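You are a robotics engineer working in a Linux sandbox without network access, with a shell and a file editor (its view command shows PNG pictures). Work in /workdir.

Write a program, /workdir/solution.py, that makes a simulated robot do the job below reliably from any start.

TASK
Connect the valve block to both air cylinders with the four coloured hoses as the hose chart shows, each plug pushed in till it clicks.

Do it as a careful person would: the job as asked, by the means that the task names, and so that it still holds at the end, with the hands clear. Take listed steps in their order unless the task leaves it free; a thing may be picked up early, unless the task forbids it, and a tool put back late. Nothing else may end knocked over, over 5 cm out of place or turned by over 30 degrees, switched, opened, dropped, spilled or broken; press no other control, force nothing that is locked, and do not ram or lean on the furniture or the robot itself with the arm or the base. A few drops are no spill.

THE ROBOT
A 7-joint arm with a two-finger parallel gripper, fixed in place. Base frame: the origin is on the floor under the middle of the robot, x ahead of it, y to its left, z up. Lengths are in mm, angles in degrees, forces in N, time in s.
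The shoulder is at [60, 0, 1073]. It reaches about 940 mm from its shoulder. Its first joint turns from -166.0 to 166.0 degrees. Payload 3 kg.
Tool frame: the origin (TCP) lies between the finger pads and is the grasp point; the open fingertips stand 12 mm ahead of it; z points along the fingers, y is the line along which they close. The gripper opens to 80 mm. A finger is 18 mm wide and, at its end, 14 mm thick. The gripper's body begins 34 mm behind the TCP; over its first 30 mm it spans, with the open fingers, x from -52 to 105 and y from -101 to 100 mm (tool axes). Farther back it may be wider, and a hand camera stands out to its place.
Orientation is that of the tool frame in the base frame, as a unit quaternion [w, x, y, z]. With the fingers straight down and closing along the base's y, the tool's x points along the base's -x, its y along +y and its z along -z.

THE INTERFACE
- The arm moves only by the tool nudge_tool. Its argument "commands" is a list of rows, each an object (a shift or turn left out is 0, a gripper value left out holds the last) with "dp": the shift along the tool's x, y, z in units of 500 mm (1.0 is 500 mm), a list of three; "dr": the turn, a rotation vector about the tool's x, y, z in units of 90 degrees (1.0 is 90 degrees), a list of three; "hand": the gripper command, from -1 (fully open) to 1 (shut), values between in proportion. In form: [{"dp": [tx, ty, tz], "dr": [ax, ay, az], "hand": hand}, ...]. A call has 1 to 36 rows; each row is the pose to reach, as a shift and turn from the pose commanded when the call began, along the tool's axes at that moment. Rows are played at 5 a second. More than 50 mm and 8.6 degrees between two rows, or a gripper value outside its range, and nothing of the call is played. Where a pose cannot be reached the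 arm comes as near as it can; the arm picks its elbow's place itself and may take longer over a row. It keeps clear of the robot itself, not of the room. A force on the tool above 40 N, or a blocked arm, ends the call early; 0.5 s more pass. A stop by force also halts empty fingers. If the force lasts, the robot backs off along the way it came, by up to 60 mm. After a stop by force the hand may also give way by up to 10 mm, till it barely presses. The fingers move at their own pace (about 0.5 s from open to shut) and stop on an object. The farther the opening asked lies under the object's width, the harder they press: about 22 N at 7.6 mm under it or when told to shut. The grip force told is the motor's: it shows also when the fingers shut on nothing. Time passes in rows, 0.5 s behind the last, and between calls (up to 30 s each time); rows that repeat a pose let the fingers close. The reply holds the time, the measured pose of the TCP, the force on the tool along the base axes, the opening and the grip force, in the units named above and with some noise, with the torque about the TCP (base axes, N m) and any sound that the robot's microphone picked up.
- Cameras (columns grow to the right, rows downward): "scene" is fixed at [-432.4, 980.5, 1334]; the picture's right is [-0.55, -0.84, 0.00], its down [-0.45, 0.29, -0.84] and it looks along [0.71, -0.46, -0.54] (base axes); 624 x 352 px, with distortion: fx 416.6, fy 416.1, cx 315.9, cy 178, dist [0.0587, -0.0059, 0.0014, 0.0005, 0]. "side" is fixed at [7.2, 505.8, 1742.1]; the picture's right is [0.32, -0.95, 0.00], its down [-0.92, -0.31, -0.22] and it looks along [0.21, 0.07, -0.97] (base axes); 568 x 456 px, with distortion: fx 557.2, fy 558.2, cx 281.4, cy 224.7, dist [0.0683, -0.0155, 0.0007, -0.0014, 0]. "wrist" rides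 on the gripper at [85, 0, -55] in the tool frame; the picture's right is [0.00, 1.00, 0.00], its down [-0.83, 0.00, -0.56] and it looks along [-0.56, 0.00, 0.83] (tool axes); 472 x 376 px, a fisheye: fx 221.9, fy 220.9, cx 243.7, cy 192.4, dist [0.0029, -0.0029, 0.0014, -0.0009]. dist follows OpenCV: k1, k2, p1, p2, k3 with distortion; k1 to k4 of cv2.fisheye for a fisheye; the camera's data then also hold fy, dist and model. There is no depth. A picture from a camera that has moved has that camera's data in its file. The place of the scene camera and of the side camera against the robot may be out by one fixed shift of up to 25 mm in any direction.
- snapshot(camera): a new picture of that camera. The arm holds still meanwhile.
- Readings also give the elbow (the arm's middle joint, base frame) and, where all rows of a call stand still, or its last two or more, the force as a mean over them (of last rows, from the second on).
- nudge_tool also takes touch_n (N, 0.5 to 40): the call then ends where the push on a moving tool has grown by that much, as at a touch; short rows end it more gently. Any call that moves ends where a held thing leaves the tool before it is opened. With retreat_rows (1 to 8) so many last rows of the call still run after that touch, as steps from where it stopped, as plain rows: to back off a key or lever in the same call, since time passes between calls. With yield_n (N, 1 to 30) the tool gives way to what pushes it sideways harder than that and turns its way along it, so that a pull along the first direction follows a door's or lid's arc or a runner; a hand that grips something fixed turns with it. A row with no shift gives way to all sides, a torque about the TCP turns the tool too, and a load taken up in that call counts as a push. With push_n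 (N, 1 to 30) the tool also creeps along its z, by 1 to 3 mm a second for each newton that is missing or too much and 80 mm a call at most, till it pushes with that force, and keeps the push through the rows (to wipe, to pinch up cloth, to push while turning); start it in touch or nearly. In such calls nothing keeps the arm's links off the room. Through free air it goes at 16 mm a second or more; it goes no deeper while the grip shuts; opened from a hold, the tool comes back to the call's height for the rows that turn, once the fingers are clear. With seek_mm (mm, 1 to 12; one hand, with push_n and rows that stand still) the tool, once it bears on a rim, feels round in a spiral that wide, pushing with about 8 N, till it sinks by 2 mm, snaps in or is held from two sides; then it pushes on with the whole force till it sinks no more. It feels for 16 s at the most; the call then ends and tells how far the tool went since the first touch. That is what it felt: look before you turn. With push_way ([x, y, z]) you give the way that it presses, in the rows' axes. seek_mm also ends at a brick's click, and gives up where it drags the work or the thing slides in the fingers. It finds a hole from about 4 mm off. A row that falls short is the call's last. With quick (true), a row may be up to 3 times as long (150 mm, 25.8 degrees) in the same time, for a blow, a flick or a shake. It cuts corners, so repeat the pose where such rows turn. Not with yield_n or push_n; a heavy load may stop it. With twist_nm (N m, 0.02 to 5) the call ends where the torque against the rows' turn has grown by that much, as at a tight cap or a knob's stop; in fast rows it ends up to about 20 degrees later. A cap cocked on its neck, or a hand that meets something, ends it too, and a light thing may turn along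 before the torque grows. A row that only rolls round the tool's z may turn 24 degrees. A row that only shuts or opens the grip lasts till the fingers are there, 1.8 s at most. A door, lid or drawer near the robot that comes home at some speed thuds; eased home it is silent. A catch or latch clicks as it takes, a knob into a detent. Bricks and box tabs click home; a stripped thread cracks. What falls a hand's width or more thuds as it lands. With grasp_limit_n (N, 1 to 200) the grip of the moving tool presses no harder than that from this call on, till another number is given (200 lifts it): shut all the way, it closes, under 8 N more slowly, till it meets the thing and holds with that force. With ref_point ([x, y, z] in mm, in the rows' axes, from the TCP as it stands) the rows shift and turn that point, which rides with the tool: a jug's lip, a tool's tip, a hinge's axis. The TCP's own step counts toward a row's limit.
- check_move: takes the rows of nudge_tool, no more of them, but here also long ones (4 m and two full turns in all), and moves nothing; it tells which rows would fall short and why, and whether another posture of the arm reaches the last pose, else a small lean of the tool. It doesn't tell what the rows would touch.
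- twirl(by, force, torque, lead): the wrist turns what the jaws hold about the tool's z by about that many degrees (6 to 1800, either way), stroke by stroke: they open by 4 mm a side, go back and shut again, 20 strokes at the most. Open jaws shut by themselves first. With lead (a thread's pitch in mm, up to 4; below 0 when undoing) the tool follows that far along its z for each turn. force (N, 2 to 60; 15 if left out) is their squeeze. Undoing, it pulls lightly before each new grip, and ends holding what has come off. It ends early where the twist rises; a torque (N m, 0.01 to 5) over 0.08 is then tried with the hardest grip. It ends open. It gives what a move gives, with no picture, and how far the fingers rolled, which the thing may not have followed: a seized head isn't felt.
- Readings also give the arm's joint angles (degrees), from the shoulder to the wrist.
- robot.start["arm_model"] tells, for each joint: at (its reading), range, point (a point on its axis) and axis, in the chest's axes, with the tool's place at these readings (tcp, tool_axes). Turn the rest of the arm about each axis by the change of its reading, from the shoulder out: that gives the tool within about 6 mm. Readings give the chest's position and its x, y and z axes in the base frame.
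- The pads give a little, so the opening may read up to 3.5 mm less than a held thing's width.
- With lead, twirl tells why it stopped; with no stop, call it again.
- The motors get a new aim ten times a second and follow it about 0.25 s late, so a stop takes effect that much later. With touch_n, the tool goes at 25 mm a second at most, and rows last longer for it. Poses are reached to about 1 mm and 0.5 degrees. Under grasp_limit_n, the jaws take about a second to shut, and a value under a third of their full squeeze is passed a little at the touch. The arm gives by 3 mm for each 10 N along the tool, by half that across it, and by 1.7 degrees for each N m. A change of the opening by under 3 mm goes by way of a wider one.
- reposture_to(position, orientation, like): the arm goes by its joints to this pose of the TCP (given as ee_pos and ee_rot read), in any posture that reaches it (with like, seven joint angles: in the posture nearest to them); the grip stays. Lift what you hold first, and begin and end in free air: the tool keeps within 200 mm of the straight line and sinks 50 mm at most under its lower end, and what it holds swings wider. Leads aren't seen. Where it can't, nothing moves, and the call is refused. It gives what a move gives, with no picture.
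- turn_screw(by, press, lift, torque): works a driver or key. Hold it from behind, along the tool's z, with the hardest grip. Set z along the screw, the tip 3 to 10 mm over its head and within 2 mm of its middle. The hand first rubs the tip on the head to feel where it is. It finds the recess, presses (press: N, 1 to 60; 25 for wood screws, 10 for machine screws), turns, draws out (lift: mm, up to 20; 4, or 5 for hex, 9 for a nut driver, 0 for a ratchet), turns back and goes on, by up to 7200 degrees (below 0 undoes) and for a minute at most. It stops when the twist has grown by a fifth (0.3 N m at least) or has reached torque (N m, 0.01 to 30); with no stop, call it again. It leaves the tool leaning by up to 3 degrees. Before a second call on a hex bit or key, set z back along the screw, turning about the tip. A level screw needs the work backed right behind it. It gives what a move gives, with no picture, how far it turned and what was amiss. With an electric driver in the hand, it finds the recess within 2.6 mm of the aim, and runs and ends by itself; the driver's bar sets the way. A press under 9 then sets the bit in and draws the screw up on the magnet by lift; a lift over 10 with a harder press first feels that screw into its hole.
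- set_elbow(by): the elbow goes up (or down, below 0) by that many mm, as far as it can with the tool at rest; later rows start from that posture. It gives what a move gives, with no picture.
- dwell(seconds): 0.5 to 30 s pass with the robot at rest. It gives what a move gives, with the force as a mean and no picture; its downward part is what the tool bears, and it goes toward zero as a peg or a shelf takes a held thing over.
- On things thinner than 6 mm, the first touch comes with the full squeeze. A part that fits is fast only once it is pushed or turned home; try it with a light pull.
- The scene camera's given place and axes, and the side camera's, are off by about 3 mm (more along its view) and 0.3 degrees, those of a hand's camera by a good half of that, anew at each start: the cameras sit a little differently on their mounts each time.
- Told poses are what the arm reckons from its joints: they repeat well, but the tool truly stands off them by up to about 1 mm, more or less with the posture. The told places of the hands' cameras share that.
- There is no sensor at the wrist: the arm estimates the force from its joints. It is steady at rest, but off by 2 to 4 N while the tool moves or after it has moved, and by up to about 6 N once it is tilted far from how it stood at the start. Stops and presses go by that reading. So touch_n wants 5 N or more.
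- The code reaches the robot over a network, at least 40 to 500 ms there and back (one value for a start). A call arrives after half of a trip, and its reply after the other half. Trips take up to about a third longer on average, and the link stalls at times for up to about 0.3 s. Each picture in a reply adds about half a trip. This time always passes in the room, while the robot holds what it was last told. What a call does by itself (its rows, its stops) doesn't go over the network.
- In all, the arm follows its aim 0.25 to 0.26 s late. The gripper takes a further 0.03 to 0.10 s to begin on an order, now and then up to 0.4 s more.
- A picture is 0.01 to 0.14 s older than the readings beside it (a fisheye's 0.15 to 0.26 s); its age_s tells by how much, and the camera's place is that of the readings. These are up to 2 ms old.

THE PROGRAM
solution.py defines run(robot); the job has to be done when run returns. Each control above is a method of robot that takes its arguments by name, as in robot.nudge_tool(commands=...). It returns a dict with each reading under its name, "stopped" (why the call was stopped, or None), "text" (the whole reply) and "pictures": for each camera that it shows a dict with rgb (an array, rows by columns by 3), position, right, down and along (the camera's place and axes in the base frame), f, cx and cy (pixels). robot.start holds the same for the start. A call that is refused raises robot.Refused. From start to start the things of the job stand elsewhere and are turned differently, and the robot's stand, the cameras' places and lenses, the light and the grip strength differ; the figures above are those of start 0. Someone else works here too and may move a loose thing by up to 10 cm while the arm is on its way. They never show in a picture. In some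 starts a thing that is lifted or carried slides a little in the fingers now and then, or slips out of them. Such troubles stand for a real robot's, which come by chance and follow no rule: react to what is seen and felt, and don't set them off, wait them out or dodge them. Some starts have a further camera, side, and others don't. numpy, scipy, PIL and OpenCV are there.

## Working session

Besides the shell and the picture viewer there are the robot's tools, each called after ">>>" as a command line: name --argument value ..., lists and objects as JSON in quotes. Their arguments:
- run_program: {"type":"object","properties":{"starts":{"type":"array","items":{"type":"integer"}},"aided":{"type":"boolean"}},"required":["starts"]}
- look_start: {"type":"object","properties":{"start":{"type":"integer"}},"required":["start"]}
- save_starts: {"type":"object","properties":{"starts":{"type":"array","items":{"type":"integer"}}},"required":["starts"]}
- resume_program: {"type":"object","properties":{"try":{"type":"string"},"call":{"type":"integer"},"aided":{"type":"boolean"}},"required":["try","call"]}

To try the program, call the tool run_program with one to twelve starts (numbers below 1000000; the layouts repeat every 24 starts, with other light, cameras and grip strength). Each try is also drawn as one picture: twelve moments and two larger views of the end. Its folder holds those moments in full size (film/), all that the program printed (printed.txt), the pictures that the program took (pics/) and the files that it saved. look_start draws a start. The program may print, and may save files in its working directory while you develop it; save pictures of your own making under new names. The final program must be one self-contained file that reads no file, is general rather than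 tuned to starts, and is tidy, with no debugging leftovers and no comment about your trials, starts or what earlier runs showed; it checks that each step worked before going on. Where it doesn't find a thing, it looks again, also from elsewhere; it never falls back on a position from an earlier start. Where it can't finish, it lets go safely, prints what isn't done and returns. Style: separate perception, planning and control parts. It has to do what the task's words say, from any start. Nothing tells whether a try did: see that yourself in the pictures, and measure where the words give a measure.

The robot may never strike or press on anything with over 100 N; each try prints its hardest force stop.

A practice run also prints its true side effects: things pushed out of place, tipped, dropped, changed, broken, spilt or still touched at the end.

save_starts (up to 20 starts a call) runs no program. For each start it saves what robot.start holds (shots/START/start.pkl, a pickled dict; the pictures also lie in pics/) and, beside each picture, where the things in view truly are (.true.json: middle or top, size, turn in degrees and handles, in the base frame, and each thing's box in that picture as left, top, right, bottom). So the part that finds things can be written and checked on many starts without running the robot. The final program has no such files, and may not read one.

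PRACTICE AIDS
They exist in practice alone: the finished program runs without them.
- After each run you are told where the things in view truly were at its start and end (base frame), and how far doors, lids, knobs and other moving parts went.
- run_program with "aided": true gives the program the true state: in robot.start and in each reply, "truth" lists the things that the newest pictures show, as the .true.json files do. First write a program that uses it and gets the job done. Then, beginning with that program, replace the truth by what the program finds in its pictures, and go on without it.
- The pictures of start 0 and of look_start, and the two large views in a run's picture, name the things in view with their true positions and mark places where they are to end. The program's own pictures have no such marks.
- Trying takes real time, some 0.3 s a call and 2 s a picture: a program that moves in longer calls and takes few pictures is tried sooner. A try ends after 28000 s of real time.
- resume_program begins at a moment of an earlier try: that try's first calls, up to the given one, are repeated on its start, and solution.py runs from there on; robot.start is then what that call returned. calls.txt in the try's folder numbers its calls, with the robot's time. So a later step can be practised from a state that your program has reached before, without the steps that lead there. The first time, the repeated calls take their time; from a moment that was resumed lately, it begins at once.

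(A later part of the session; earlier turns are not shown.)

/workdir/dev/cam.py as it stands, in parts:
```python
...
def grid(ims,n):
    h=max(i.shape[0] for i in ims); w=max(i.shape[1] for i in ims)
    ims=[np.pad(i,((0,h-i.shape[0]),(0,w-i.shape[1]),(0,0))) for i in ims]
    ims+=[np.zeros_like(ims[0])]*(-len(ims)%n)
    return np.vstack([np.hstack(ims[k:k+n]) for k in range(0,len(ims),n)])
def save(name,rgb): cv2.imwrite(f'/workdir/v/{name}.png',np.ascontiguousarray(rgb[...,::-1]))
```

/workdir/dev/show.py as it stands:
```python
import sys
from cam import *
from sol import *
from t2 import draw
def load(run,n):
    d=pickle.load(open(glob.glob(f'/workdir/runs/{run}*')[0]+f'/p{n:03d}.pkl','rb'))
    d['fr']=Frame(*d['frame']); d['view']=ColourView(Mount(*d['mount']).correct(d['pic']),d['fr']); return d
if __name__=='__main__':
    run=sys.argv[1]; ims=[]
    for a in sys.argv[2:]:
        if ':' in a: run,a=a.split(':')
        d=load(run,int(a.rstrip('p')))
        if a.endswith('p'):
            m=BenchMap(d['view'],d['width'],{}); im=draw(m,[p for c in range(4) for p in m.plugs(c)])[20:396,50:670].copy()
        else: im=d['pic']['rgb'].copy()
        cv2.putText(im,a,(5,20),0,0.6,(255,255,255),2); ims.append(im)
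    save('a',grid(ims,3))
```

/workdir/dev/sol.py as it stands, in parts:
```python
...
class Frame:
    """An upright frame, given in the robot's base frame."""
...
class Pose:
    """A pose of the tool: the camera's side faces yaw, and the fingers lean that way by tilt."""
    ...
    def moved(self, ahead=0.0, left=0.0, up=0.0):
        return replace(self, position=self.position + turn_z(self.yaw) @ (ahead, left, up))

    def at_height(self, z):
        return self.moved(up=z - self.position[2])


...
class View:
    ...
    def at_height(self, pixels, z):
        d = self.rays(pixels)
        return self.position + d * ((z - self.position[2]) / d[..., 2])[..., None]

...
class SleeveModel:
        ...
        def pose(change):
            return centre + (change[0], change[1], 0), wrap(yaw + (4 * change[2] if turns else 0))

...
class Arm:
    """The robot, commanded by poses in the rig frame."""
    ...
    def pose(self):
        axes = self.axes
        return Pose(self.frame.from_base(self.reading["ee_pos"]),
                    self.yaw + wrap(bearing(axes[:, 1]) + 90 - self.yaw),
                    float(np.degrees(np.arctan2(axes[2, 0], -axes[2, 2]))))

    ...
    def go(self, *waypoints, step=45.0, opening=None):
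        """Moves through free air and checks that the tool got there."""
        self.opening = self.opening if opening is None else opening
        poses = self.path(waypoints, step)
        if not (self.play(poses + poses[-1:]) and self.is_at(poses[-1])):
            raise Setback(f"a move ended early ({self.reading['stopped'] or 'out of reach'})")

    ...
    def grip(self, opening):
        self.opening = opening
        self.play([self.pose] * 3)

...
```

```bash
cd /workdir; dev/brief.sh 029 | sed 's/| p[0-9]* 4in !! the fingers can.t get at the [a-z]* hose\( \[repos\]\)\? //g' | cut -c1-2000
```

```text
== 029_start111
rig [415.1, 600.4, 740.1] 45.10 mount [0.6, -0.3, 1.7] [ 0.04 
 [repos] | p5 0in Bhold204@-241,-68/-94c16 to-53,35/-90 | p7 0in blue[-96,80]/-2 h50.7 h51.0 IN | p11 1in blue[-73,-0]/-19 h51.4 h51.5 IN | p15 2in Yhold196@-291,-76/-130c15 to-53,-25/-90 | p17 2in yellow[-86,15]/-5 h52.0 h52.0 IN | p21 3in yellow[-90,-36]/-51 Yhold-22@-90,-36/-51c0 to-130,10/0 | p23 3in yellow[-98,8]/-27 h51.5 h50.7 IN | p27 4in Rhold64@-188,234/28c66 to-85,-212/0 | p31 4in THUD Ghold196@-315,193/-112c16 !! the green hose isn't where it was | p149 4in !! the fingers can't get at the red hose
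== 029_start116
rig [381.1, 564.8, 739.8] 44.99 mount [0.3, 0.0, 0.2] [-0.07  
 [repos] | p5 0in Yhold44@-130,-60/-15c72 to-85,-57/0 | p7 0in yellow[-106,-60]/-65 h51.5 h51.8 IN | p12 1in yellow[-94,210]/8 h51.3 h51.5 IN | p16 2in Rhold12@-100,61/-162c101 !! the red hose touches another | p18 2in Bhold196@-281,-99/-72c12 to-83,-60/-90 [repos] | p20 2in blue[-113,-43]/-13 h52.2 h51.9 IN | p25 3in blue[-108,-90]/-50 h51.1 h50.7 IN | p29 4in Rhold216@-253,23/-39c173 !! the red hose touches another | p31 4in Ghold20@-112,109/-3c82 to-85,-215/0 | p33 4in Rhold144@-230,23/2c33 !! the red hose isn't where it was | p35 4in up-7.3 Ghold196@-332,-105/-39c15 to-53,-100/-90 [repos] | p37 4in green[-81,-161]/-55 h53.9 h53.6 IN | p41 5in green[-147,-186]/-36 h52.1 h51.2 IN | p45 6in Rhold196@-266,43/-74c12 to-53,-230/-90 | p47 6in red[-85,-204]/-14 h52.0 h51.5 IN | p51 7in red[-81,-258]/-43 h54.4 h53.7 IN | p55 8in inspect 0.4/0.94 1.8/0.98 1.7/0.99 -0.1/0.94 0.3/0.93 0.9/0.93 0.7/0.93 0.4/0.94
== 029_start164
rig [379.9, 564.0, 739.9] 45.06 mount [-1.1, 1.3, -1.3] [ 0.19
 [repos] | p5 0in Yhold44@-129,-61/-16c72 to-85,-57/0 | p7 0in Rhold36@-122,54/21c77 to-85,73/0 | p11 0in Rhold196@-267,-101/-91c13 to-53,-160/-90 [repos] | p14 0in Yhold196@-276,91/-103c13 to-53,195/-90 | p16 0in yellow[-80,145]/-4 h50.8 h49.9 IN | p20 1in yellow[-92,186]/1 h49.7 h50.2 IN | p24 2in Rhold196@-273,-163/-87c13 to-53,-160/-90 [repos] | p26 2in red[-85,-167]/19 h50.6 h50.1 IN | p30 3in red[-80,-119]/5 h48.5 h49.6 IN | p34 4in Ghold196@-266,23/-81c12 to-54,-134/-70 | p36 4in green[-89,-123]/6 h49.8 h51.9 IN | p42 5in green[-71,-168]/8 h50.4 h50.5 IN | p46 6in Bhold196@-300,-105/-61c12 to-54,114/-110 | p48 6in Bhold196@-261,183/-109c14 to-54,104/-110 | p50 6in Bhold196@-260,178/-110c14 to-54,119/-110 | p52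 6in Bhold196@-260,192/-111c14 to-54,115/-70 | p54 6in blue[-87,121]/5 h50.6 h49.9 IN | p58 7in blue[-72,82]/27 Bhold-22@-72,82/-153c5 to-170,0/-180 | p60 7in blue[-134,-2]/-38 h50.6 h49.4 IN | p64 8in inspect 0.9/0.93 2.4/0.98 2.2/0.98 0.5/0.94 0.6/0.92 1.7/0.92 1.9/0.92 0.7/0.94
== 029_start87
rig [414.3, 599.4, 739.5] 45.03 mount [-0.1, 2.2, 1.2] [ 0.15 
 [repos] | p5 0in Bhold208@-242,-65/-99c18 to-53,35/-90 | p7 0in blue[-102,81]/-5 h49.4 h48.7 IN | p11 1in blue[-74,12]/-11 h48.3 h49.5 IN | p15 2in Yhold196@-302,-90/-128c16 to-53,-25/-90 | p17 2in Rhold64@-189,234/28c66 to-85,-147/0 | p19 2in Ghold196@-251,234/32c14 to-53,-220/-90 | p21 2in green[-80,-190]/-7 h48.2 h49.8 IN | p25 3in green[-85,-270]/-41 h48.6 h48.2 IN | p30 4in Rhold196@-215,51/-73c12 to-53,-235/-90 | p34 4in Yhold196@-279,-33/-93c13 to-53,230/-90 | p36 4in yellow[-79,202]/4 h48.2 h48.4 IN | p40 5in yellow[-86,264]/52 h48.5 h48.3 IN | p44 6in Rhold196@-274,-237/-83c12 to-53,-235/-90 | p47 6in Rhold196@-271,-229/-86c12 to-68,-235/-90 | p50 6in None Rhold196@-289,-233/-88c13 to-53,-245/-90 [repos] | p53 6in red[-78,-268]/4 h49.9 h50.3 IN | p57 7in red[-120,-278]/-59 h49.2 h49.5 IN | p61 8in inspect 0.7/0.93 1.9/0.98 1.9/0.98 0.6/0.93 0.3/0.94 1.1/0.92 0.5/0.92 0.6/0.94
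== 029_start92
rig [380.2, 564.9, 739.9] 45.01 mount [-0.1, 0.3, -0.3] [ 0.02
 [repos] [repos] | p5 0in Yhold44@-130,-60/-15c72 to-85,-57/0 | p7 0in Rhold40@-126,52/21c75 to-85,70/0 | p9 0in Yhold196@-285,119/-113c14 to-53,185/-90 | p11 0in Rhold196@-263,-82/-84c12 to-53,-225/-90 | p13 0in Ghold196@-259,63/-93c13 to-54,-35/-110 | p15 0in green[-108,-80]/-23 h50.4 h50.8 IN | p19 1in green[-66,3]/1 h49.9 h51.6 IN | p23 2in Yhold196@-271,182/-89c13 to-53,120/-90 [repos] | p25 2in yellow[-86,50]/-11 h51.8 h52.1 IN | p29 3in yellow[-90,124]/-32 h50.6 h50.9 IN | p33 4in Rhold196@-273,-221/-94c13 to-53,-230/-90 | p35 4in red[-90,-193]/-12 [unreach] [repos] h51.1 h50.9 IN | p39 5in red[-77,-251]/-32 Rhold-22@-77,-251/-32c1 to-130,-225/0 | p41 5in red[-93,-222]/-28 h54.5 h53.8 IN | p45 6in Bhold196@-299,-78/-80c13 to-54,114/-110 | p47 6in blue[-88,97]/-15 h50.2 h50.6 IN | p51 7in blue[-68,144]/-6 h49.2 h50.3 IN | p55 8in [repos] inspect -0.2/0.95 1.1/0.99 1.4/0.98 -0.1/0.93 -0.1/0.94 0.9/0.93 0.2/0.93 0.1/0.93
```

```bash
cd /workdir/dev; python3 show.py 029_start111 25 27 28 29 30 31 029_start87:17 19 029_start116:7 31 33 029_start164:11; grep -n -A32 "pic 28" ../runs/029_start111/log.txt | cut -c1-170
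```

```text
179:  #144 pic 28
180-  #145 t274 nudge 3 P[-188.5, 234.7, 42.7]/28/0 F[0, 0, 1] w13.1 q[37, 60, 54, 102, -61, 53, -134]  
181-  #146 t275 nudge 3 P[-189.2, 234.4, 29.4]/28/0 F[0, -1, 0] w13.1 q[38, 61, 52, 102, -62, 52, -133]  
182-  #147 t278 nudge 9 P[-188.0, 234.4, 12.6]/28/0 F[1, -1, 0] w13.1 q[39, 62, 51, 101, -63, 51, -133]  
183-  #148 t280 nudge 3 P[-188.1, 234.5, 12.6]/28/0 F[1, -1, 0] w2.9 q[39, 62, 51, 101, -63, 51, -133]  
184-take([P[-189.0, 234.5, 13.0]/28/0 13.00 4.00]) -> -0.41
185-take_hold([H64@P[-188.7, 234.0, 13.0]/28/0c66 0]) -> -0.41
186-carry to P[-85.0, -212.0, 368.0]/0/0 P[-181.0, 20.0, 13.0]/0/0
187-  #149 t288 nudge 36 P[-177.5, -106.3, 412.9]/6/0 F[1, 0, 0] w2.9 q[-40, 43, 113, 116, -40, 85, -148]  
188-  #150 t296 nudge 35 P[-182.2, 21.5, 28.0]/-0/-0 F[1, 1, 0] w3.0 q[4, 57, 59, 123, -72, 49, -114]  
189-  #151 t298 nudge 5 P[-181.1, 19.6, 13.9]/0/0 F[-2, 2, 2] w3.0 q[5, 58, 57, 122, -74, 47, -113]  
190-  #152 t299 nudge 3 P[-181.2, 19.6, 13.9]/0/0 F[-2, 1, 1] w19.0 q[5, 58, 57, 122, -74, 47, -113]  
191-  #153 t301 nudge 4 P[-181.3, 20.5, 119.5]/-0/0 F[1, 0, 1] w19.0 q[-4, 50, 72, 126, -62, 55, -119]  
192-lay_out([0]) -> None
193-  #154 t302 nudge 4 P[-191.5, -0.5, 243.4]/0/12 F[0, -1, 1] w24.1 q[-27, 41, 96, 135, -60, 54, -119]  
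194-  #155 pic 29
195-  #157 t306 nudge 6 P[-187.9, 190.7, 175.3]/0/15 F[-1, -2, 0] w24.1 q[20, 44, 69, 118, -69, 53, -98]  
196-  #158 pic 30
197-  #160 t311 nudge 10 P[-189.7, -190.5, 173.6]/-0/15 F[0, -1, 0] w24.1 q[-48, 40, 85, 143, -71, 39, -134]  
198-  #161 pic 31
199-survey([]) -> seated 0:1/0.89 1:2/0.92 2:1/0.93 3:0/0.86 loose r-179,-241/48/0.67 r-171,156/57/0.66 g-162,55/-40/0.88 g-134,146/-21/0.76
200-  #163 t319 nudge 17 P[-314.4, 193.9, 121.2]/-113/-0 F[1, 0, 0] w13.0 q[30, 29, 58, 132, -41, 39, 6]  
201-  #164 t321 nudge 3 P[-316.1, 193.1, 75.4]/-112/0 F[-1, 0, -1] w13.0 q[36, 35, 51, 131, -49, 36, 11] thud, thud, thud 
202-  #165 pic 32
203-take_hold([H196@P[-315.4, 193.2, 6.0]/-112/0c16 1]) !! the green hose isn't where it was
204-lay_out([1]) !! the green hose isn't where it was
205-  #166 t323 nudge 3 P[-315.1, 193.4, 75.5]/-112/0 F[-1, 0, -2] w24.1 q[36, 35, 51, 131, -49, 36, 11]  
206-  #167 t324 nudge 3 P[-315.2, 193.0, 120.4]/-112/0 F[-1, -1, -2] w24.1 q[30, 30, 58, 132, -42, 39, 6]  
207-  #168 t329 nudge 17 P[-191.5, 0.2, 242.9]/-0/12 F[1, 1, 0] w24.1 q[-26, 41, 96, 135, -60, 55, -118]  
208-  #169 pic 33
209-  #171 t332 nudge 6 P[-189.4, 189.6, 174.4]/0/15 F[2, -1, 1] w24.1 q[20, 44, 69, 118, -69, 53, -98]  
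210-  #172 pic 34
211-  #174 t337 nudge 10 P[-186.2, -190.4, 175.0]/0/15 F[0, -1, 0] w24.1 q[-48, 40, 85, 143, -71, 39, -134]  
```

View /workdir/v/a.png

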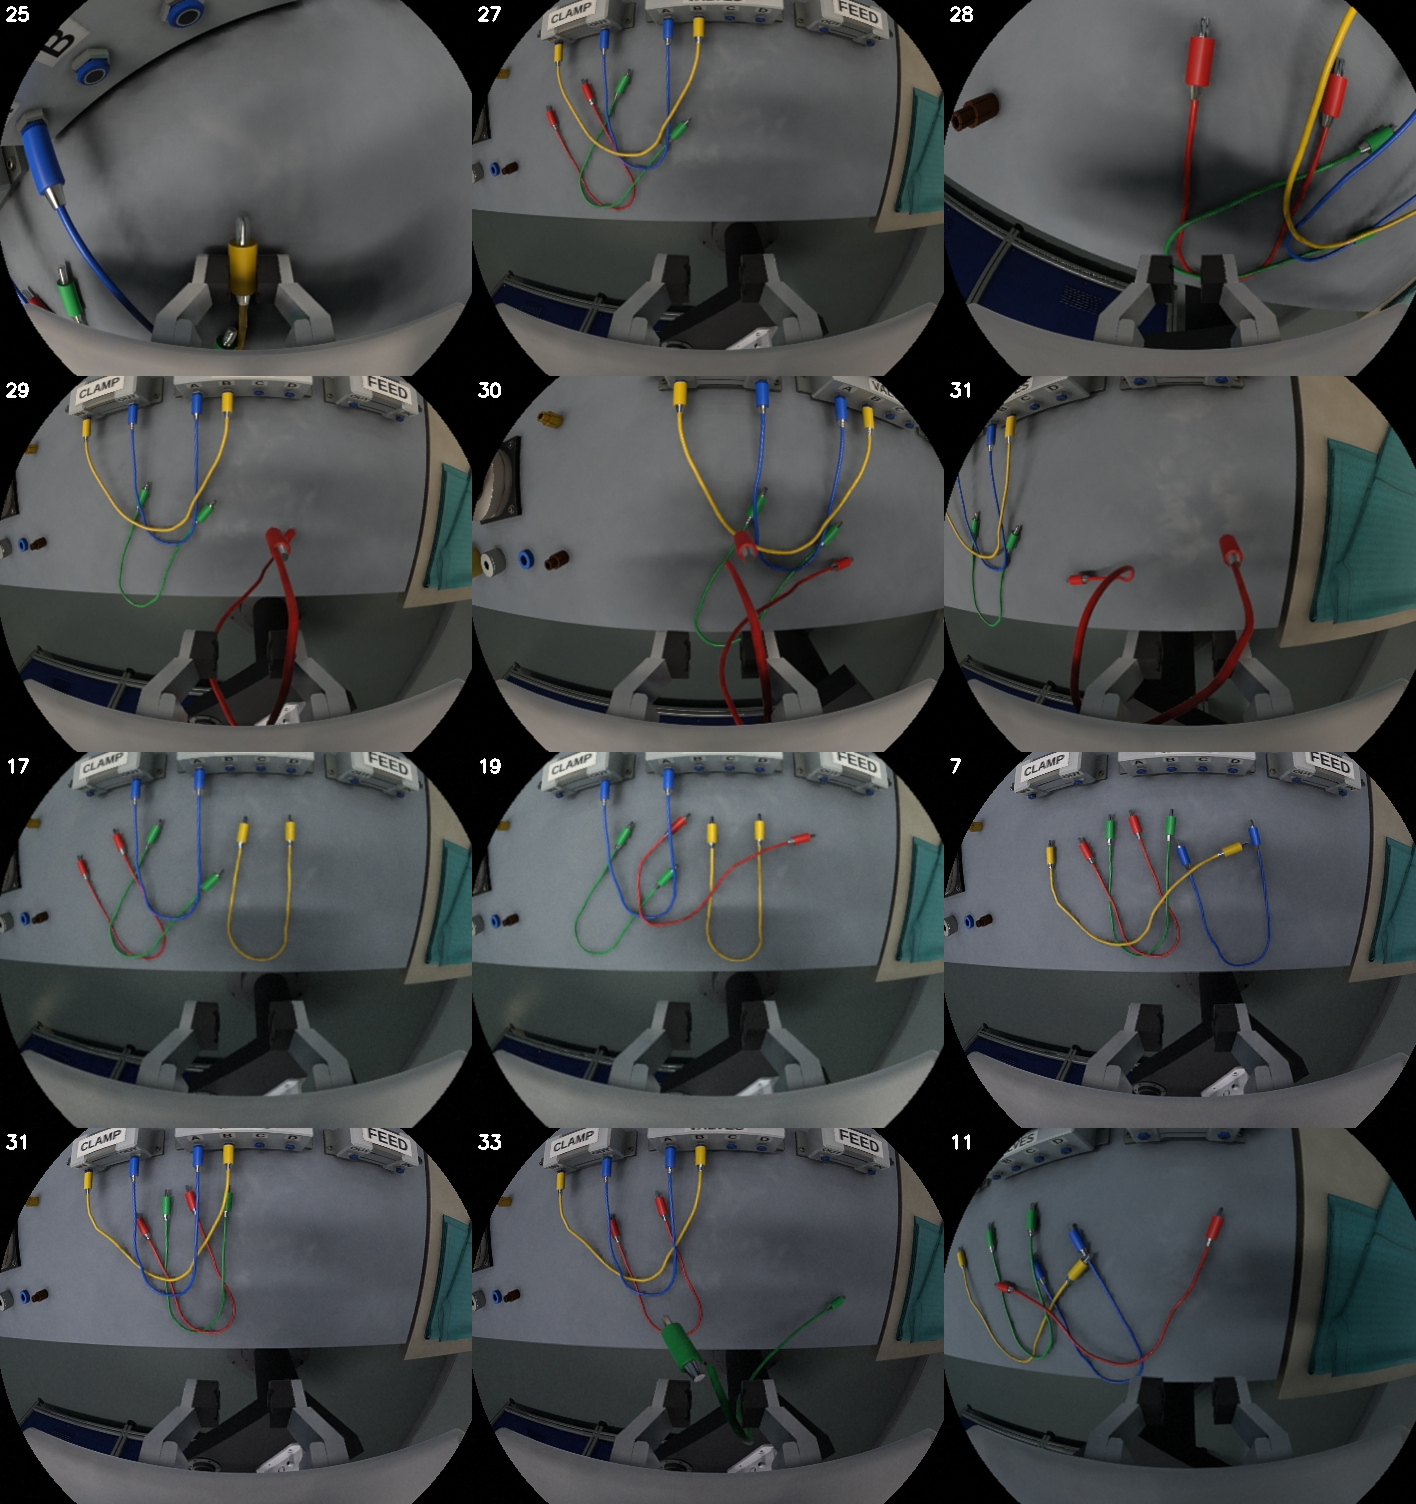

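```bash
cd /workdir; sed -n 140,158p runs/029_start111/calls.txt | cut -c1-160; ls runs/029_start111 | grep -v pkl; ls runs/029_start111/pics | head -5; grep -n "^rig" runs/029_start111/log.txt; grep -n -B3 -A12 "H20@" runs/029_start116/log.txt | cut -c1-150 | head -30; ls runs/029_start116/pics | head -4
```

```text
140 265.8 s snapshot
141 268.1 s check_move
142 270.4 s nudge_tool
143 271.7 s nudge_tool
144 272.0 s snapshot
145 273.7 s nudge_tool
146 275.2 s nudge_tool
147 277.9 s nudge_tool
148 279.6 s nudge_tool
149 287.7 s nudge_tool
150 295.6 s nudge_tool
151 297.5 s nudge_tool
152 298.9 s nudge_tool
153 300.6 s nudge_tool
154 302.3 s nudge_tool
155 302.7 s snapshot
156 304.2 s check_move
157 306.3 s nudge_tool
158 306.7 s snapshot
calls.txt
film
film.png
log.txt
pics
printed.txt
solution.py
000_scene.json
000_scene.png
000_side.json
000_side.png
000_wrist.json
18:rig [415.1, 600.4, 740.1] 45.10 mount [0.6, -0.3, 1.7] [ 0.04 -0.04 -0.1 ] [3, 2, 2, 3, 0, 1, 1, 0]
188-  #156 t289 nudge 8 P[-112.8, 110.5, 13.0]/-3/0 F[-1, 1, 0] w12.5 q[29, 52, 44, 112, -57, 40, -113]  
189-  #157 t290 nudge 3 P[-112.9, 110.6, 13.1]/-3/0 F[0, 1, 0] w2.2 q[29, 52, 44, 112, -57, 40, -113]  
190-take([P[-112.9, 110.0, 13.0]/-3/0 13.00 4.00]) -> -0.00
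191:take_hold([H20@P[-112.9, 109.5, 13.0]/-3/0c82 1]) -> -0.00
192-carry to P[-85.0, -215.0, 412.0]/0/0 P[-137.0, 105.0, 13.0]/0/0
193-  #158 t299 nudge 36 P[-171.0, -192.7, 457.5]/-1/-0 F[0, 1, -1] w1.9 q[-53, 52, 123, 117, -42, 96, -146]  
194-  #159 t306 nudge 33 P[-138.5, 105.9, 26.7]/0/-0 F[0, 0, 0] w1.9 q[15, 61, 60, 117, -73, 52, -107]  
195-  #160 t308 nudge 5 P[-137.2, 104.5, 14.1]/0/-0 F[0, 1, 0] w1.9 q[16, 62, 58, 116, -74, 51, -107]  
196-  #161 t310 nudge 3 P[-137.2, 104.5, 14.2]/0/-0 F[0, 0, -1] w19.2 q[16, 62, 58, 116, -74, 51, -107]  
197-  #162 t312 nudge 4 P[-137.1, 105.3, 120.1]/0/-0 F[0, 0, -2] w19.0 q[8, 54, 71, 120, -63, 58, -111]  
198-lay_out([1]) -> None
199-  #163 t313 nudge 5 P[-192.2, -0.0, 243.4]/0/12 F[0, 1, 0] w24.0 q[-34, 45, 104, 143, -64, 57, -114]  
200-  #164 pic 33
201-survey([]) -> seated 0:0/0.88 1:3/0.94 2:2/0.95 3:1/0.85 loose r-74,75/15/0.93 r-99,147/10/0.77 g-342,5/16/0.87 g-211,-196/-53/0.75
202-  #166 t318 nudge 4 P[-230.5, 22.3, 120.2]/2/-0 F[-1, 0, -1] w13.2 q[-15, 46, 80, 143, -65, 51, -111]  
203-  #167 t319 nudge 3 P[-230.3, 23.6, 74.4]/2/-0 F[-1, 2, 0] w13.2 q[-8, 48, 71, 141, -72, 48, -108]  
000_scene.json
000_scene.png
000_side.json
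000_side.png
```

```bash
cd /workdir; cat dev/sol.py > solution.py; cat >> solution.py <<'P'


def run(robot):
    arm = Arm(robot); arm.frame = Frame(np.array([415.1, 600.4, 740.1]), 45.1); arm.opening = 0.0; arm.yaw = 6.0
    P = lambda x, y, z: Pose(np.array([x, y, z], float), 0.0)
    def shot():
        for c in ("scene", "wrist"): robot.snapshot(camera=c)
    arm.go(P(-170, -212, 413), P(-85, -212, 393), P(-85, -212, 368), step=22); shot()
    arm.go(P(-85, -96, 249), step=22); shot()
    arm.go(P(-85, 20, 130), step=22); shot()
    arm.go(P(-133, 20, 78), step=22); shot()
    arm.go(P(-181, 20, 27), P(-181, 20, 14), step=22); shot()
    arm.grip(19.0); shot()
    arm.go(P(-181, 20, 50)); shot()
    arm.go(P(-181, 20, 120)); shot()
P
```

```text
(no output)
```

>>> resume_program --try "029_start111" --call 149

```text
start 111: the program ran to its end; ended at 314 s after 24 calls; force stops 0; side effects: none; picture: runs/030_start111/film.png
truly, at the start (base frame, mm): red air hose middle [143.0, 587.0, 743.0]; red plug middle [149.0, 712.0, 746.0], turned -24.0 degrees; red plug middle [226.0, 678.0, 747.0], turned -22.0 degrees; green air hose middle [158.0, 571.0, 745.0]; green plug middle [271.0, 637.0, 746.0], turned -75.0 degrees; green plug middle [276.0, 525.0, 746.0], turned -92.0 degrees; blue air hose middle [345.0, 437.0, 743.0]; blue plug middle [371.0, 558.0, 746.0], turned -32.0 degrees; blue plug middle [442.0, 514.0, 746.0], turned -32.0 degrees; yellow air hose middle [338.0, 330.0, 744.0]; yellow plug middle [433.0, 409.0, 746.0], turned -65.0 degrees; yellow plug middle [460.0, 332.0, 746.0], turned -71.0 degrees
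truly, at the end (base frame, mm): red air hose middle [323.0, 421.0, 744.0]; red plug middle [348.0, 529.0, 747.0], turned -62.0 degrees; red plug middle [490.0, 407.0, 747.0], turned -84.0 degrees; green air hose middle [132.0, 539.0, 743.0]; green plug middle [221.0, 611.0, 747.0], turned -72.0 degrees; green plug middle [266.0, 524.0, 747.0], turned -87.0 degrees; blue air hose middle [252.0, 584.0, 760.0]; blue plug middle [305.0, 694.0, 776.0], turned -45.0 degrees; blue plug middle [367.0, 631.0, 776.0], turned -45.0 degrees; yellow air hose middle [245.0, 602.0, 763.0]; yellow plug middle [248.0, 750.0, 776.0], turned -45.0 degrees; yellow plug middle [394.0, 605.0, 776.0], turned -45.0 degrees; worn collet middle [0.0, 750.0, 759.0], turned -45.0 degrees; hose chart middle [531.0, 806.0, 873.0], turned -61.0 degrees; new collet middle [134.0, 884.0, 759.0], turned -45.0 degrees
```

```bash
cd /workdir/dev; ls ../runs/030_start111/pics | grep png | tr '\n' ' '; python3 - <<'P'
from cam import *
F=sorted(glob.glob('/workdir/runs/030_start111/pics/*_scene.png'))[-8:]; W=sorted(glob.glob('/workdir/runs/030_start111/pics/*_wrist.png'))[-8:]
rd=lambda f: cv2.imread(f)[...,::-1]
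ims=[cv2.resize(rd(f)[0:260,170:480],(472,376),interpolation=cv2.INTER_CUBIC) for f in F]
w=[rd(f) for f in W]
save('a',grid(ims[:4]+w[:4]+ims[4:]+w[4:],4))
P
```

```text
186_scene.png 187_wrist.png 189_scene.png 190_wrist.png 192_scene.png 193_wrist.png 195_scene.png 196_wrist.png 198_scene.png 199_wrist.png 201_scene.png 202_wrist.png 204_scene.png 205_wrist.png 207_scene.png 208_wrist.png 
```

View /workdir/v/a.png

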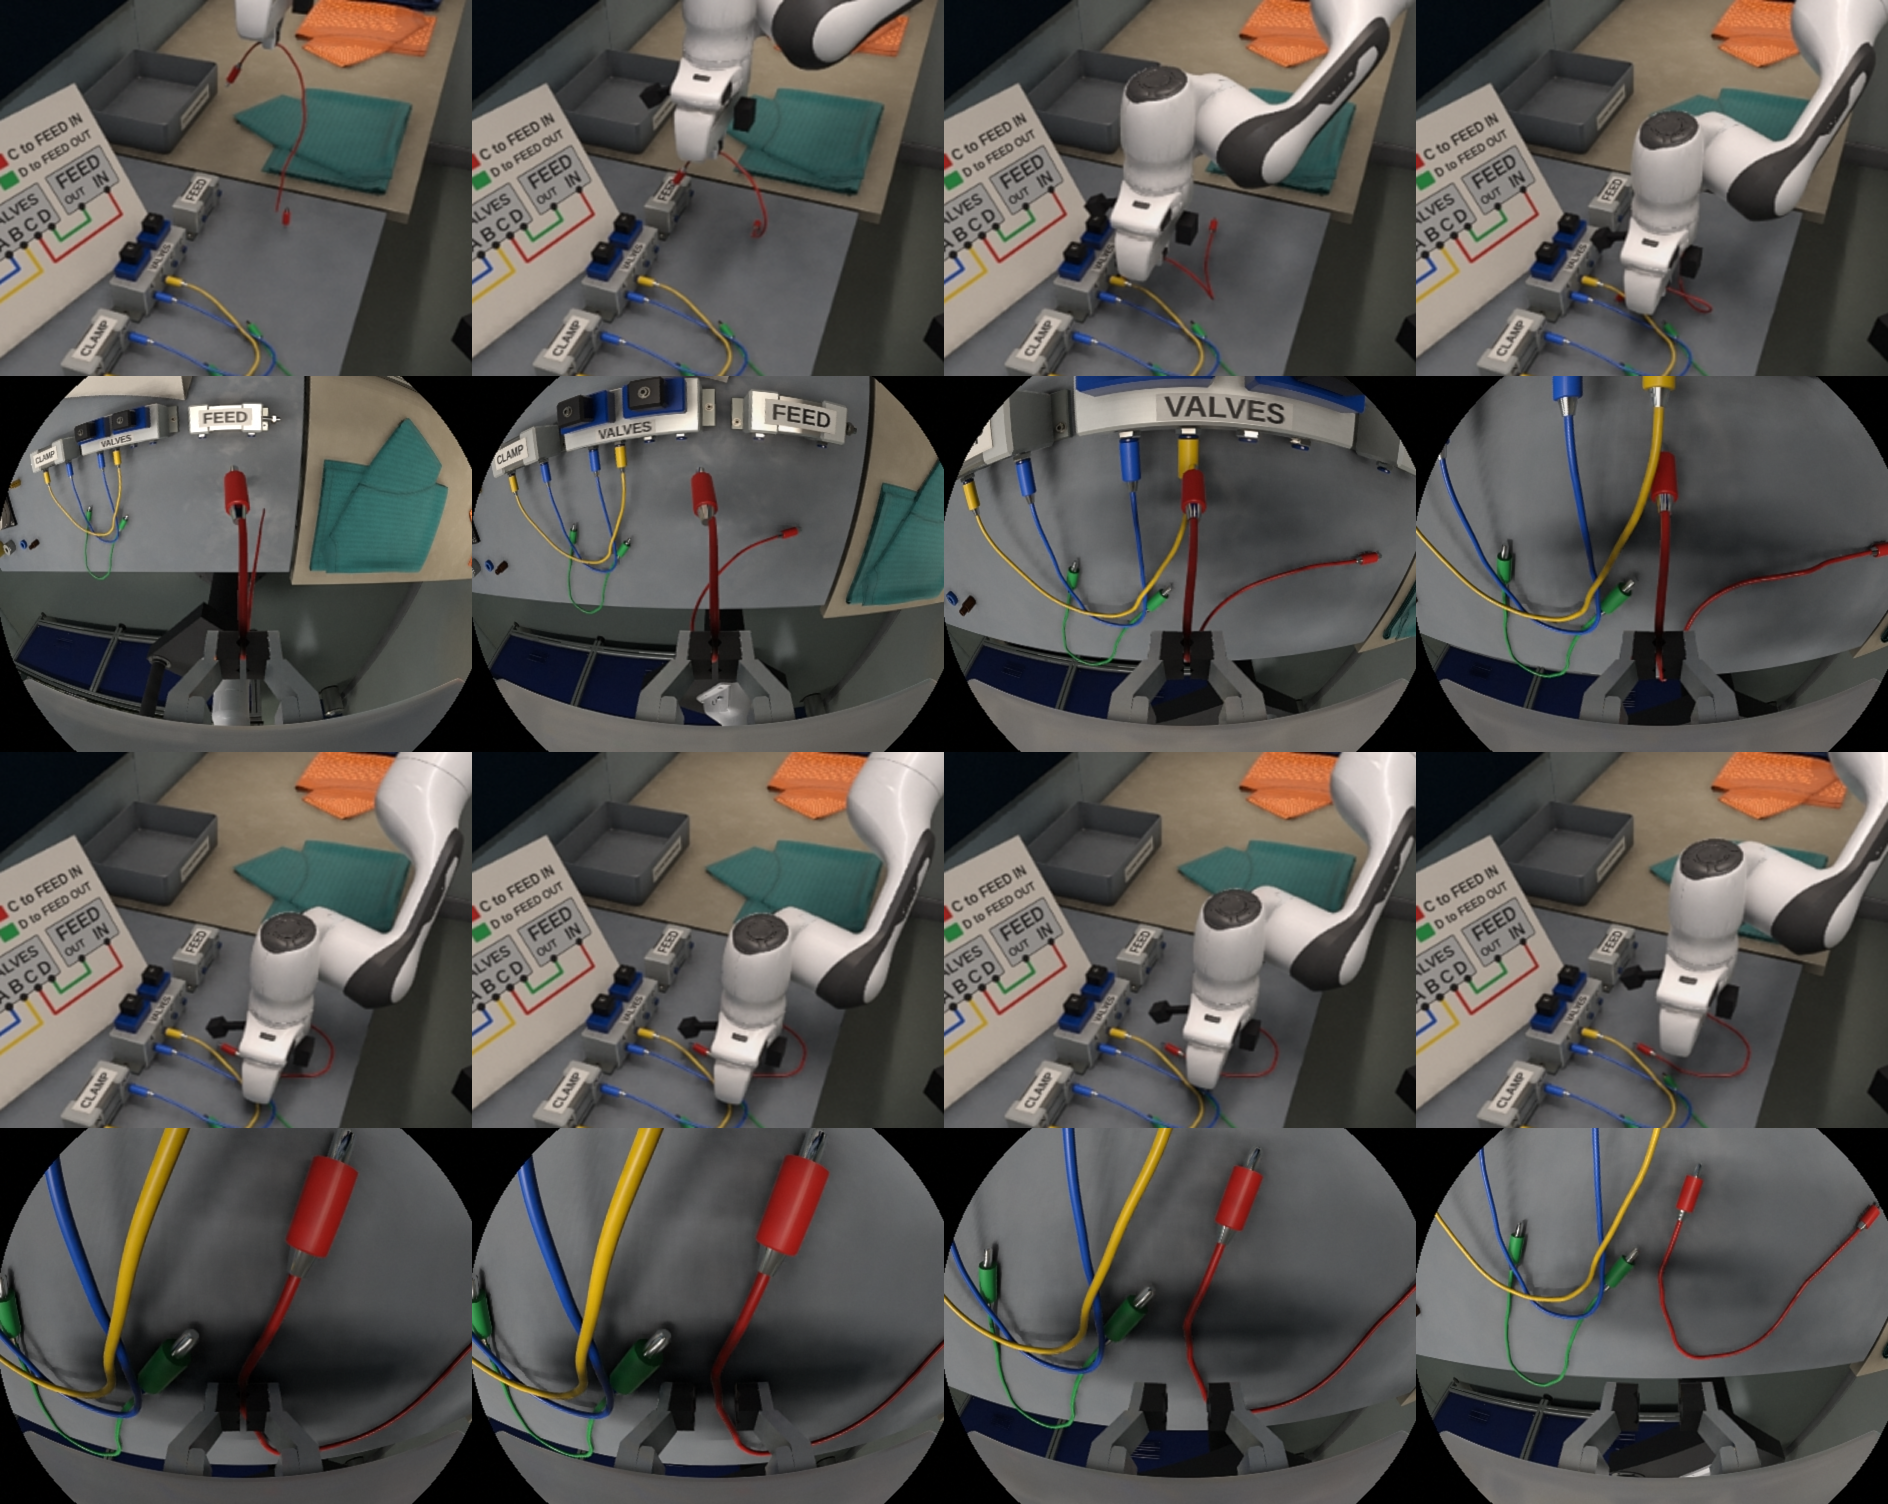

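```bash
cd /workdir; cat dev/sol.py > solution.py; cat >> solution.py <<'P'


def run(robot):
    arm = Arm(robot); arm.frame = Frame(np.array([415.1, 600.4, 740.1]), 45.1); arm.opening = 0.0; arm.yaw = 0.0
    P = lambda x, y, z: Pose(np.array([x, y, z], float), 0.0)
    def shot():
        for c in ("scene", "wrist"): robot.snapshot(camera=c)
    shot()
    arm.grip(19.0); shot()
    arm.go(P(-181, 20, 50)); shot()
    arm.go(P(-181, 20, 120)); shot()
P
```

```text
(no output)
```

>>> resume_program --try "029_start111" --call 151

```text
start 111: the program ran to its end; ended at 306 s after 11 calls; force stops 0; side effects: ah red hose is still touched; picture: runs/031_start111/film.png
truly, at the start (base frame, mm): red air hose middle [143.0, 587.0, 743.0]; red plug middle [149.0, 712.0, 746.0], turned -24.0 degrees; red plug middle [226.0, 678.0, 747.0], turned -22.0 degrees; green air hose middle [158.0, 571.0, 745.0]; green plug middle [271.0, 637.0, 746.0], turned -75.0 degrees; green plug middle [276.0, 525.0, 746.0], turned -92.0 degrees; blue air hose middle [345.0, 437.0, 743.0]; blue plug middle [371.0, 558.0, 746.0], turned -32.0 degrees; blue plug middle [442.0, 514.0, 746.0], turned -32.0 degrees; yellow air hose middle [338.0, 330.0, 744.0]; yellow plug middle [433.0, 409.0, 746.0], turned -65.0 degrees; yellow plug middle [460.0, 332.0, 746.0], turned -71.0 degrees
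truly, at the end (base frame, mm): red air hose middle [293.0, 450.0, 816.0]; red plug middle [303.0, 502.0, 787.0], turned -114.0 degrees; red plug middle [421.0, 402.0, 747.0], turned 74.0 degrees; green air hose middle [132.0, 539.0, 743.0]; green plug middle [221.0, 611.0, 747.0], turned -72.0 degrees; green plug middle [266.0, 524.0, 747.0], turned -87.0 degrees; blue air hose middle [252.0, 584.0, 760.0]; blue plug middle [305.0, 694.0, 776.0], turned -45.0 degrees; blue plug middle [367.0, 631.0, 776.0], turned -45.0 degrees; yellow air hose middle [245.0, 602.0, 763.0]; yellow plug middle [248.0, 750.0, 776.0], turned -45.0 degrees; yellow plug middle [394.0, 605.0, 776.0], turned -45.0 degrees; worn collet middle [0.0, 750.0, 759.0], turned -45.0 degrees; hose chart middle [531.0, 806.0, 873.0], turned -61.0 degrees; new collet middle [134.0, 884.0, 759.0], turned -45.0 degrees
```

```bash
cd /workdir/dev; python3 - <<'P'
from cam import *
F=sorted(glob.glob('/workdir/runs/031_start111/pics/*_scene.png'))[-4:]; W=sorted(glob.glob('/workdir/runs/031_start111/pics/*_wrist.png'))[-4:]
rd=lambda f: cv2.imread(f)[...,::-1]
ims=[cv2.resize(rd(f)[100:260,270:470],(472,376),interpolation=cv2.INTER_CUBIC) for f in F]
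w=[rd(f) for f in W]
save('a',grid(ims+w,4))
P
```

```text
(no output)
```

View /workdir/v/a.png

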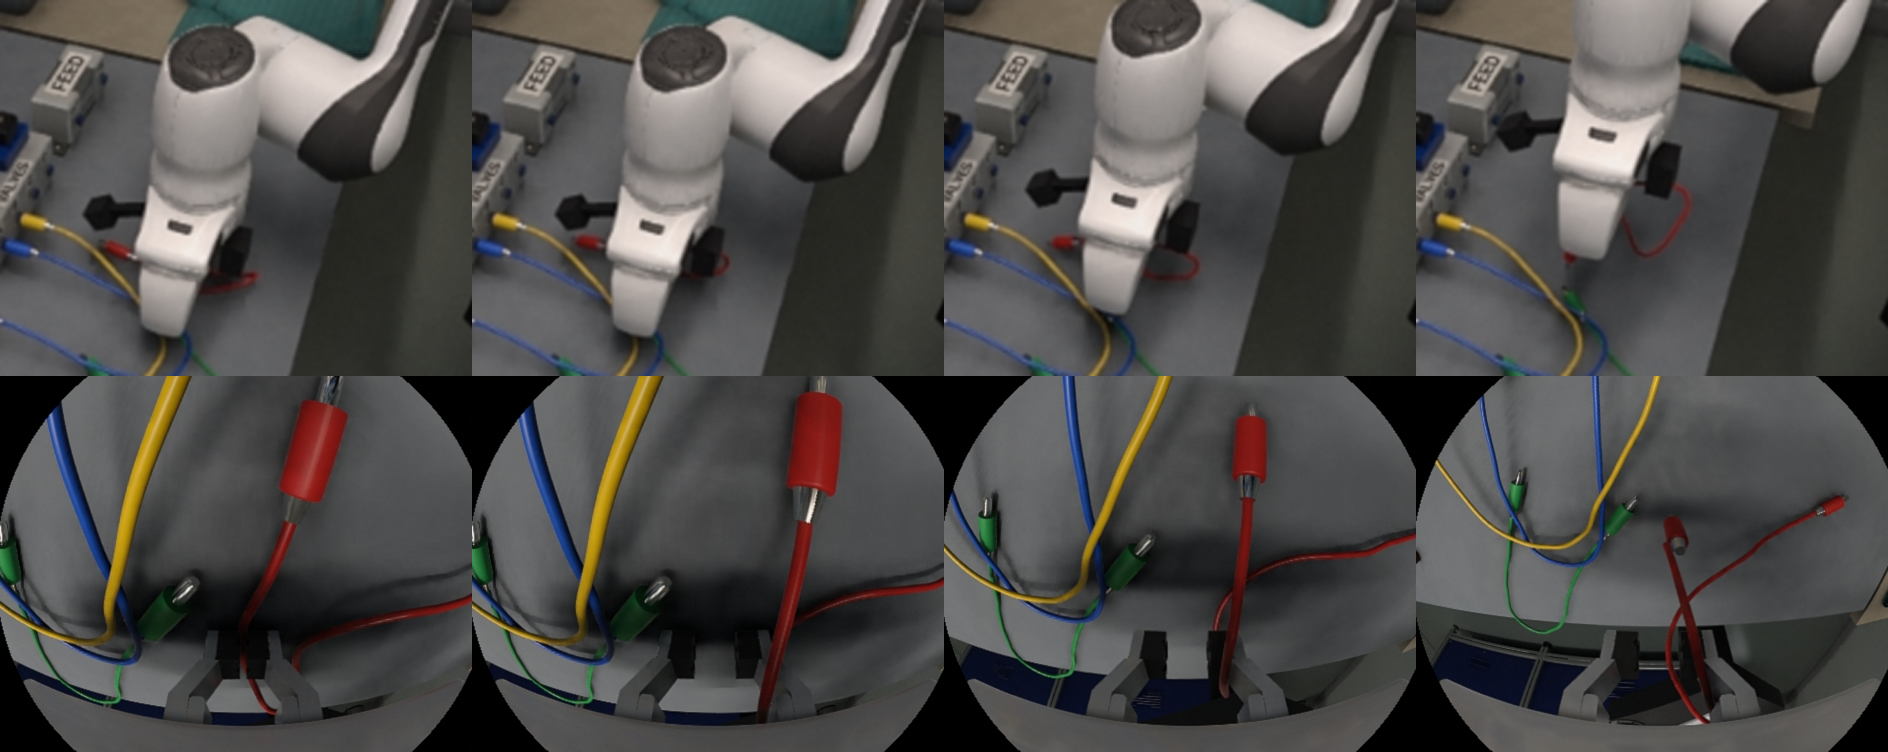

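```bash
cd /workdir; cat dev/sol.py > solution.py; cat >> solution.py <<'P'


def run(robot):
    arm = Arm(robot); arm.frame = Frame(np.array([400.0, 600.4, 740.0]), 45.0); arm.opening = 0.0; arm.yaw = -45.0
    def shot():
        for c in ("scene", "wrist"): robot.snapshot(camera=c)
    arm.grip(19.0); shot()
    arm.go(arm.pose.moved(up=15)); arm.grip(76.0); shot()
    arm.go(arm.pose.at_height(60)); shot()
    arm.go(arm.pose.at_height(120)); shot()
P
cat > dev/last4.py <<'P'
from cam import *
import sys
rd=lambda f: cv2.imread(f)[...,::-1]; ims=[]
n=int(sys.argv[1])
for r in sys.argv[2:]:
    ims+=[rd(f) for f in sorted(glob.glob(f'/workdir/runs/{r}*/pics/*_wrist.png'))[-n:]]
save('a',grid(ims,n))
P
dev/brief.sh 024_start26 | cut -c1-1500
```

```text
== 024_start26
rig [274.3, 670.6, 739.9] 44.92 mount [0.4, 0.9, -1.4] [ 0.07 
 [repos] | p5 0in Yhold196@-268,-246/-86c12 to-83,225/-90 !! a move ended early (out of reach) | p8 0in Rhold212@-264,7/-120c21 to-53,-205/-90 | p10 0in !! a finger came down on something Bhold224@-227,9/31c25 | p13 0in Rhold196@-282,-211/-45c10 to-53,-220/-90 | p15 0in Yhold288@-237,-243/-127c51 !! the yellow hose isn't where it was | p17 0in !! a finger came down on something Ghold232@-245,-53/-108c28 | p19 0in !! a finger came down on something Bhold144@-234,-104/-24c31 | p21 0in Yhold140@-266,-164/38c36 to-53,160/-90 | p23 0in yellow[-99,181]/52 [unreach] !! a finger came down on something Yhold196@-238,258/-30c11 | p26 0in Rhold196@-287,-243/-61c11 to-68,-205/-90 | p28 0in red[-104,-191]/-16 h49.8 h49.6 IN | p32 1in red[-106,-273]/-58 h50.2 h49.9 IN [repos] | p36 2in !! the fingers shut to 0.0 mm instead of 4 Yhold196@-240,254/-25c11 | p38 2in Yhold192@-235,253/-28c12 to-53,160/-90 | p42 2in !! a finger came down on something Ghold216@-250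,-68/-91c21 | p46 2in Bhold124@-193,-29/6c41 to-54,100/-70 | p50 2in Ghold196@-263,-73/-56c11 to-54,-109/-70 | p54 2in green[-92,-85]/11 h49.8 h50.4 IN | p60 3in green[-65,-179]/3 h52.5 h51.3 IN | p66 4in Yhold192@-254,123/-35c12 to-53,175/-90 | p68 4in yellow[-102,122]/-67 h50.6 h51.6 IN | p73 5in yellow[-158,144]/76 h50.2 h49.7 IN POP | p77 5in None [unreach] Yhold170@-240,-11/-166c72 !! the yellow hose isn't where it was | p82 5in [unreach] Yhold126@-279,43/-144c53 to-75,135/0 !! a move ended early (out of reach) [repos] | p84 5in ye
```

>>> resume_program --try "029_start111" --call 151

```text
start 111: the program ran to its end; ended at 309 s after 13 calls; force stops 0; side effects: ah red hose is still touched; picture: runs/032_start111/film.png
truly, at the start (base frame, mm): red air hose middle [143.0, 587.0, 743.0]; red plug middle [149.0, 712.0, 746.0], turned -24.0 degrees; red plug middle [226.0, 678.0, 747.0], turned -22.0 degrees; green air hose middle [158.0, 571.0, 745.0]; green plug middle [271.0, 637.0, 746.0], turned -75.0 degrees; green plug middle [276.0, 525.0, 746.0], turned -92.0 degrees; blue air hose middle [345.0, 437.0, 743.0]; blue plug middle [371.0, 558.0, 746.0], turned -32.0 degrees; blue plug middle [442.0, 514.0, 746.0], turned -32.0 degrees; yellow air hose middle [338.0, 330.0, 744.0]; yellow plug middle [433.0, 409.0, 746.0], turned -65.0 degrees; yellow plug middle [460.0, 332.0, 746.0], turned -71.0 degrees
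truly, at the end (base frame, mm): red air hose middle [324.0, 423.0, 817.0]; red plug middle [319.0, 482.0, 787.0], turned -99.0 degrees; red plug middle [462.0, 385.0, 747.0], turned 88.0 degrees; green air hose middle [132.0, 539.0, 743.0]; green plug middle [221.0, 611.0, 747.0], turned -72.0 degrees; green plug middle [266.0, 524.0, 747.0], turned -87.0 degrees; blue air hose middle [252.0, 584.0, 760.0]; blue plug middle [305.0, 694.0, 776.0], turned -45.0 degrees; blue plug middle [367.0, 631.0, 776.0], turned -45.0 degrees; yellow air hose middle [245.0, 602.0, 763.0]; yellow plug middle [248.0, 750.0, 776.0], turned -45.0 degrees; yellow plug middle [394.0, 605.0, 776.0], turned -45.0 degrees; worn collet middle [0.0, 750.0, 759.0], turned -45.0 degrees; hose chart middle [531.0, 806.0, 873.0], turned -61.0 degrees; new collet middle [134.0, 884.0, 759.0], turned -45.0 degrees
```

>>> resume_program --try "029_start116" --call 160

```text
start 116: the program ran to its end; ended at 319 s after 13 calls; force stops 0; side effects: ah green hose is still touched; picture: runs/033_start116/film.png
truly, at the start (base frame, mm): red air hose middle [197.0, 479.0, 745.0]; red plug middle [208.0, 600.0, 746.0], turned -19.0 degrees; red plug middle [283.0, 568.0, 746.0], turned -29.0 degrees; green air hose middle [197.0, 484.0, 744.0]; green plug middle [254.0, 592.0, 746.0], turned -47.0 degrees; green plug middle [318.0, 526.0, 746.0], turned -53.0 degrees; blue air hose middle [310.0, 373.0, 744.0]; blue plug middle [349.0, 484.0, 746.0], turned -45.0 degrees; blue plug middle [428.0, 434.0, 746.0], turned -48.0 degrees; yellow air hose middle [317.0, 368.0, 745.0]; yellow plug middle [389.0, 463.0, 746.0], turned -60.0 degrees; yellow plug middle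 [443.0, 395.0, 746.0], turned -59.0 degrees; teal work shirt middle [678.0, 75.0, 749.0], its own corners (two of the hem, then the upper outer ends) [[613.0, 282.0, 742.0], [604.0, 270.0, 752.0], [788.0, 239.0, 745.0], [809.0, 242.0, 749.0]], the middle of its top edge [467.0, 80.0, 761.0], 31% lying open
truly, at the end (base frame, mm): red air hose middle [187.0, 480.0, 743.0]; red plug middle [206.0, 600.0, 747.0], turned -29.0 degrees; red plug middle [275.0, 566.0, 747.0], turned -29.0 degrees; green air hose middle [254.0, 401.0, 788.0]; green plug middle [237.0, 543.0, 823.0], turned -6.0 degrees; green plug middle [380.0, 266.0, 747.0], turned -130.0 degrees; blue air hose middle [220.0, 545.0, 762.0]; blue plug middle [269.0, 658.0, 776.0], turned -45.0 degrees; blue plug middle [331.0, 596.0, 776.0], turned -45.0 degrees; yellow air hose middle [212.0, 567.0, 760.0]; yellow plug middle [213.0, 715.0, 776.0], turned -45.0 degrees; yellow plug middle [358.0, 569.0, 776.0], turned -45.0 degrees; worn collet middle [-36.0, 714.0, 759.0], turned -45.0 degrees; new collet middle [99.0, 849.0, 759.0], turned -45.0 degrees; hose chart middle [508.0, 752.0, 873.0], turned -56.0 degrees; thrust ring middle [-92.0, 771.0, 746.0], turned -45.0 degrees
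```

```bash
cd /workdir/dev; python3 last4.py 4 032 033
```

```text
(no output)
```

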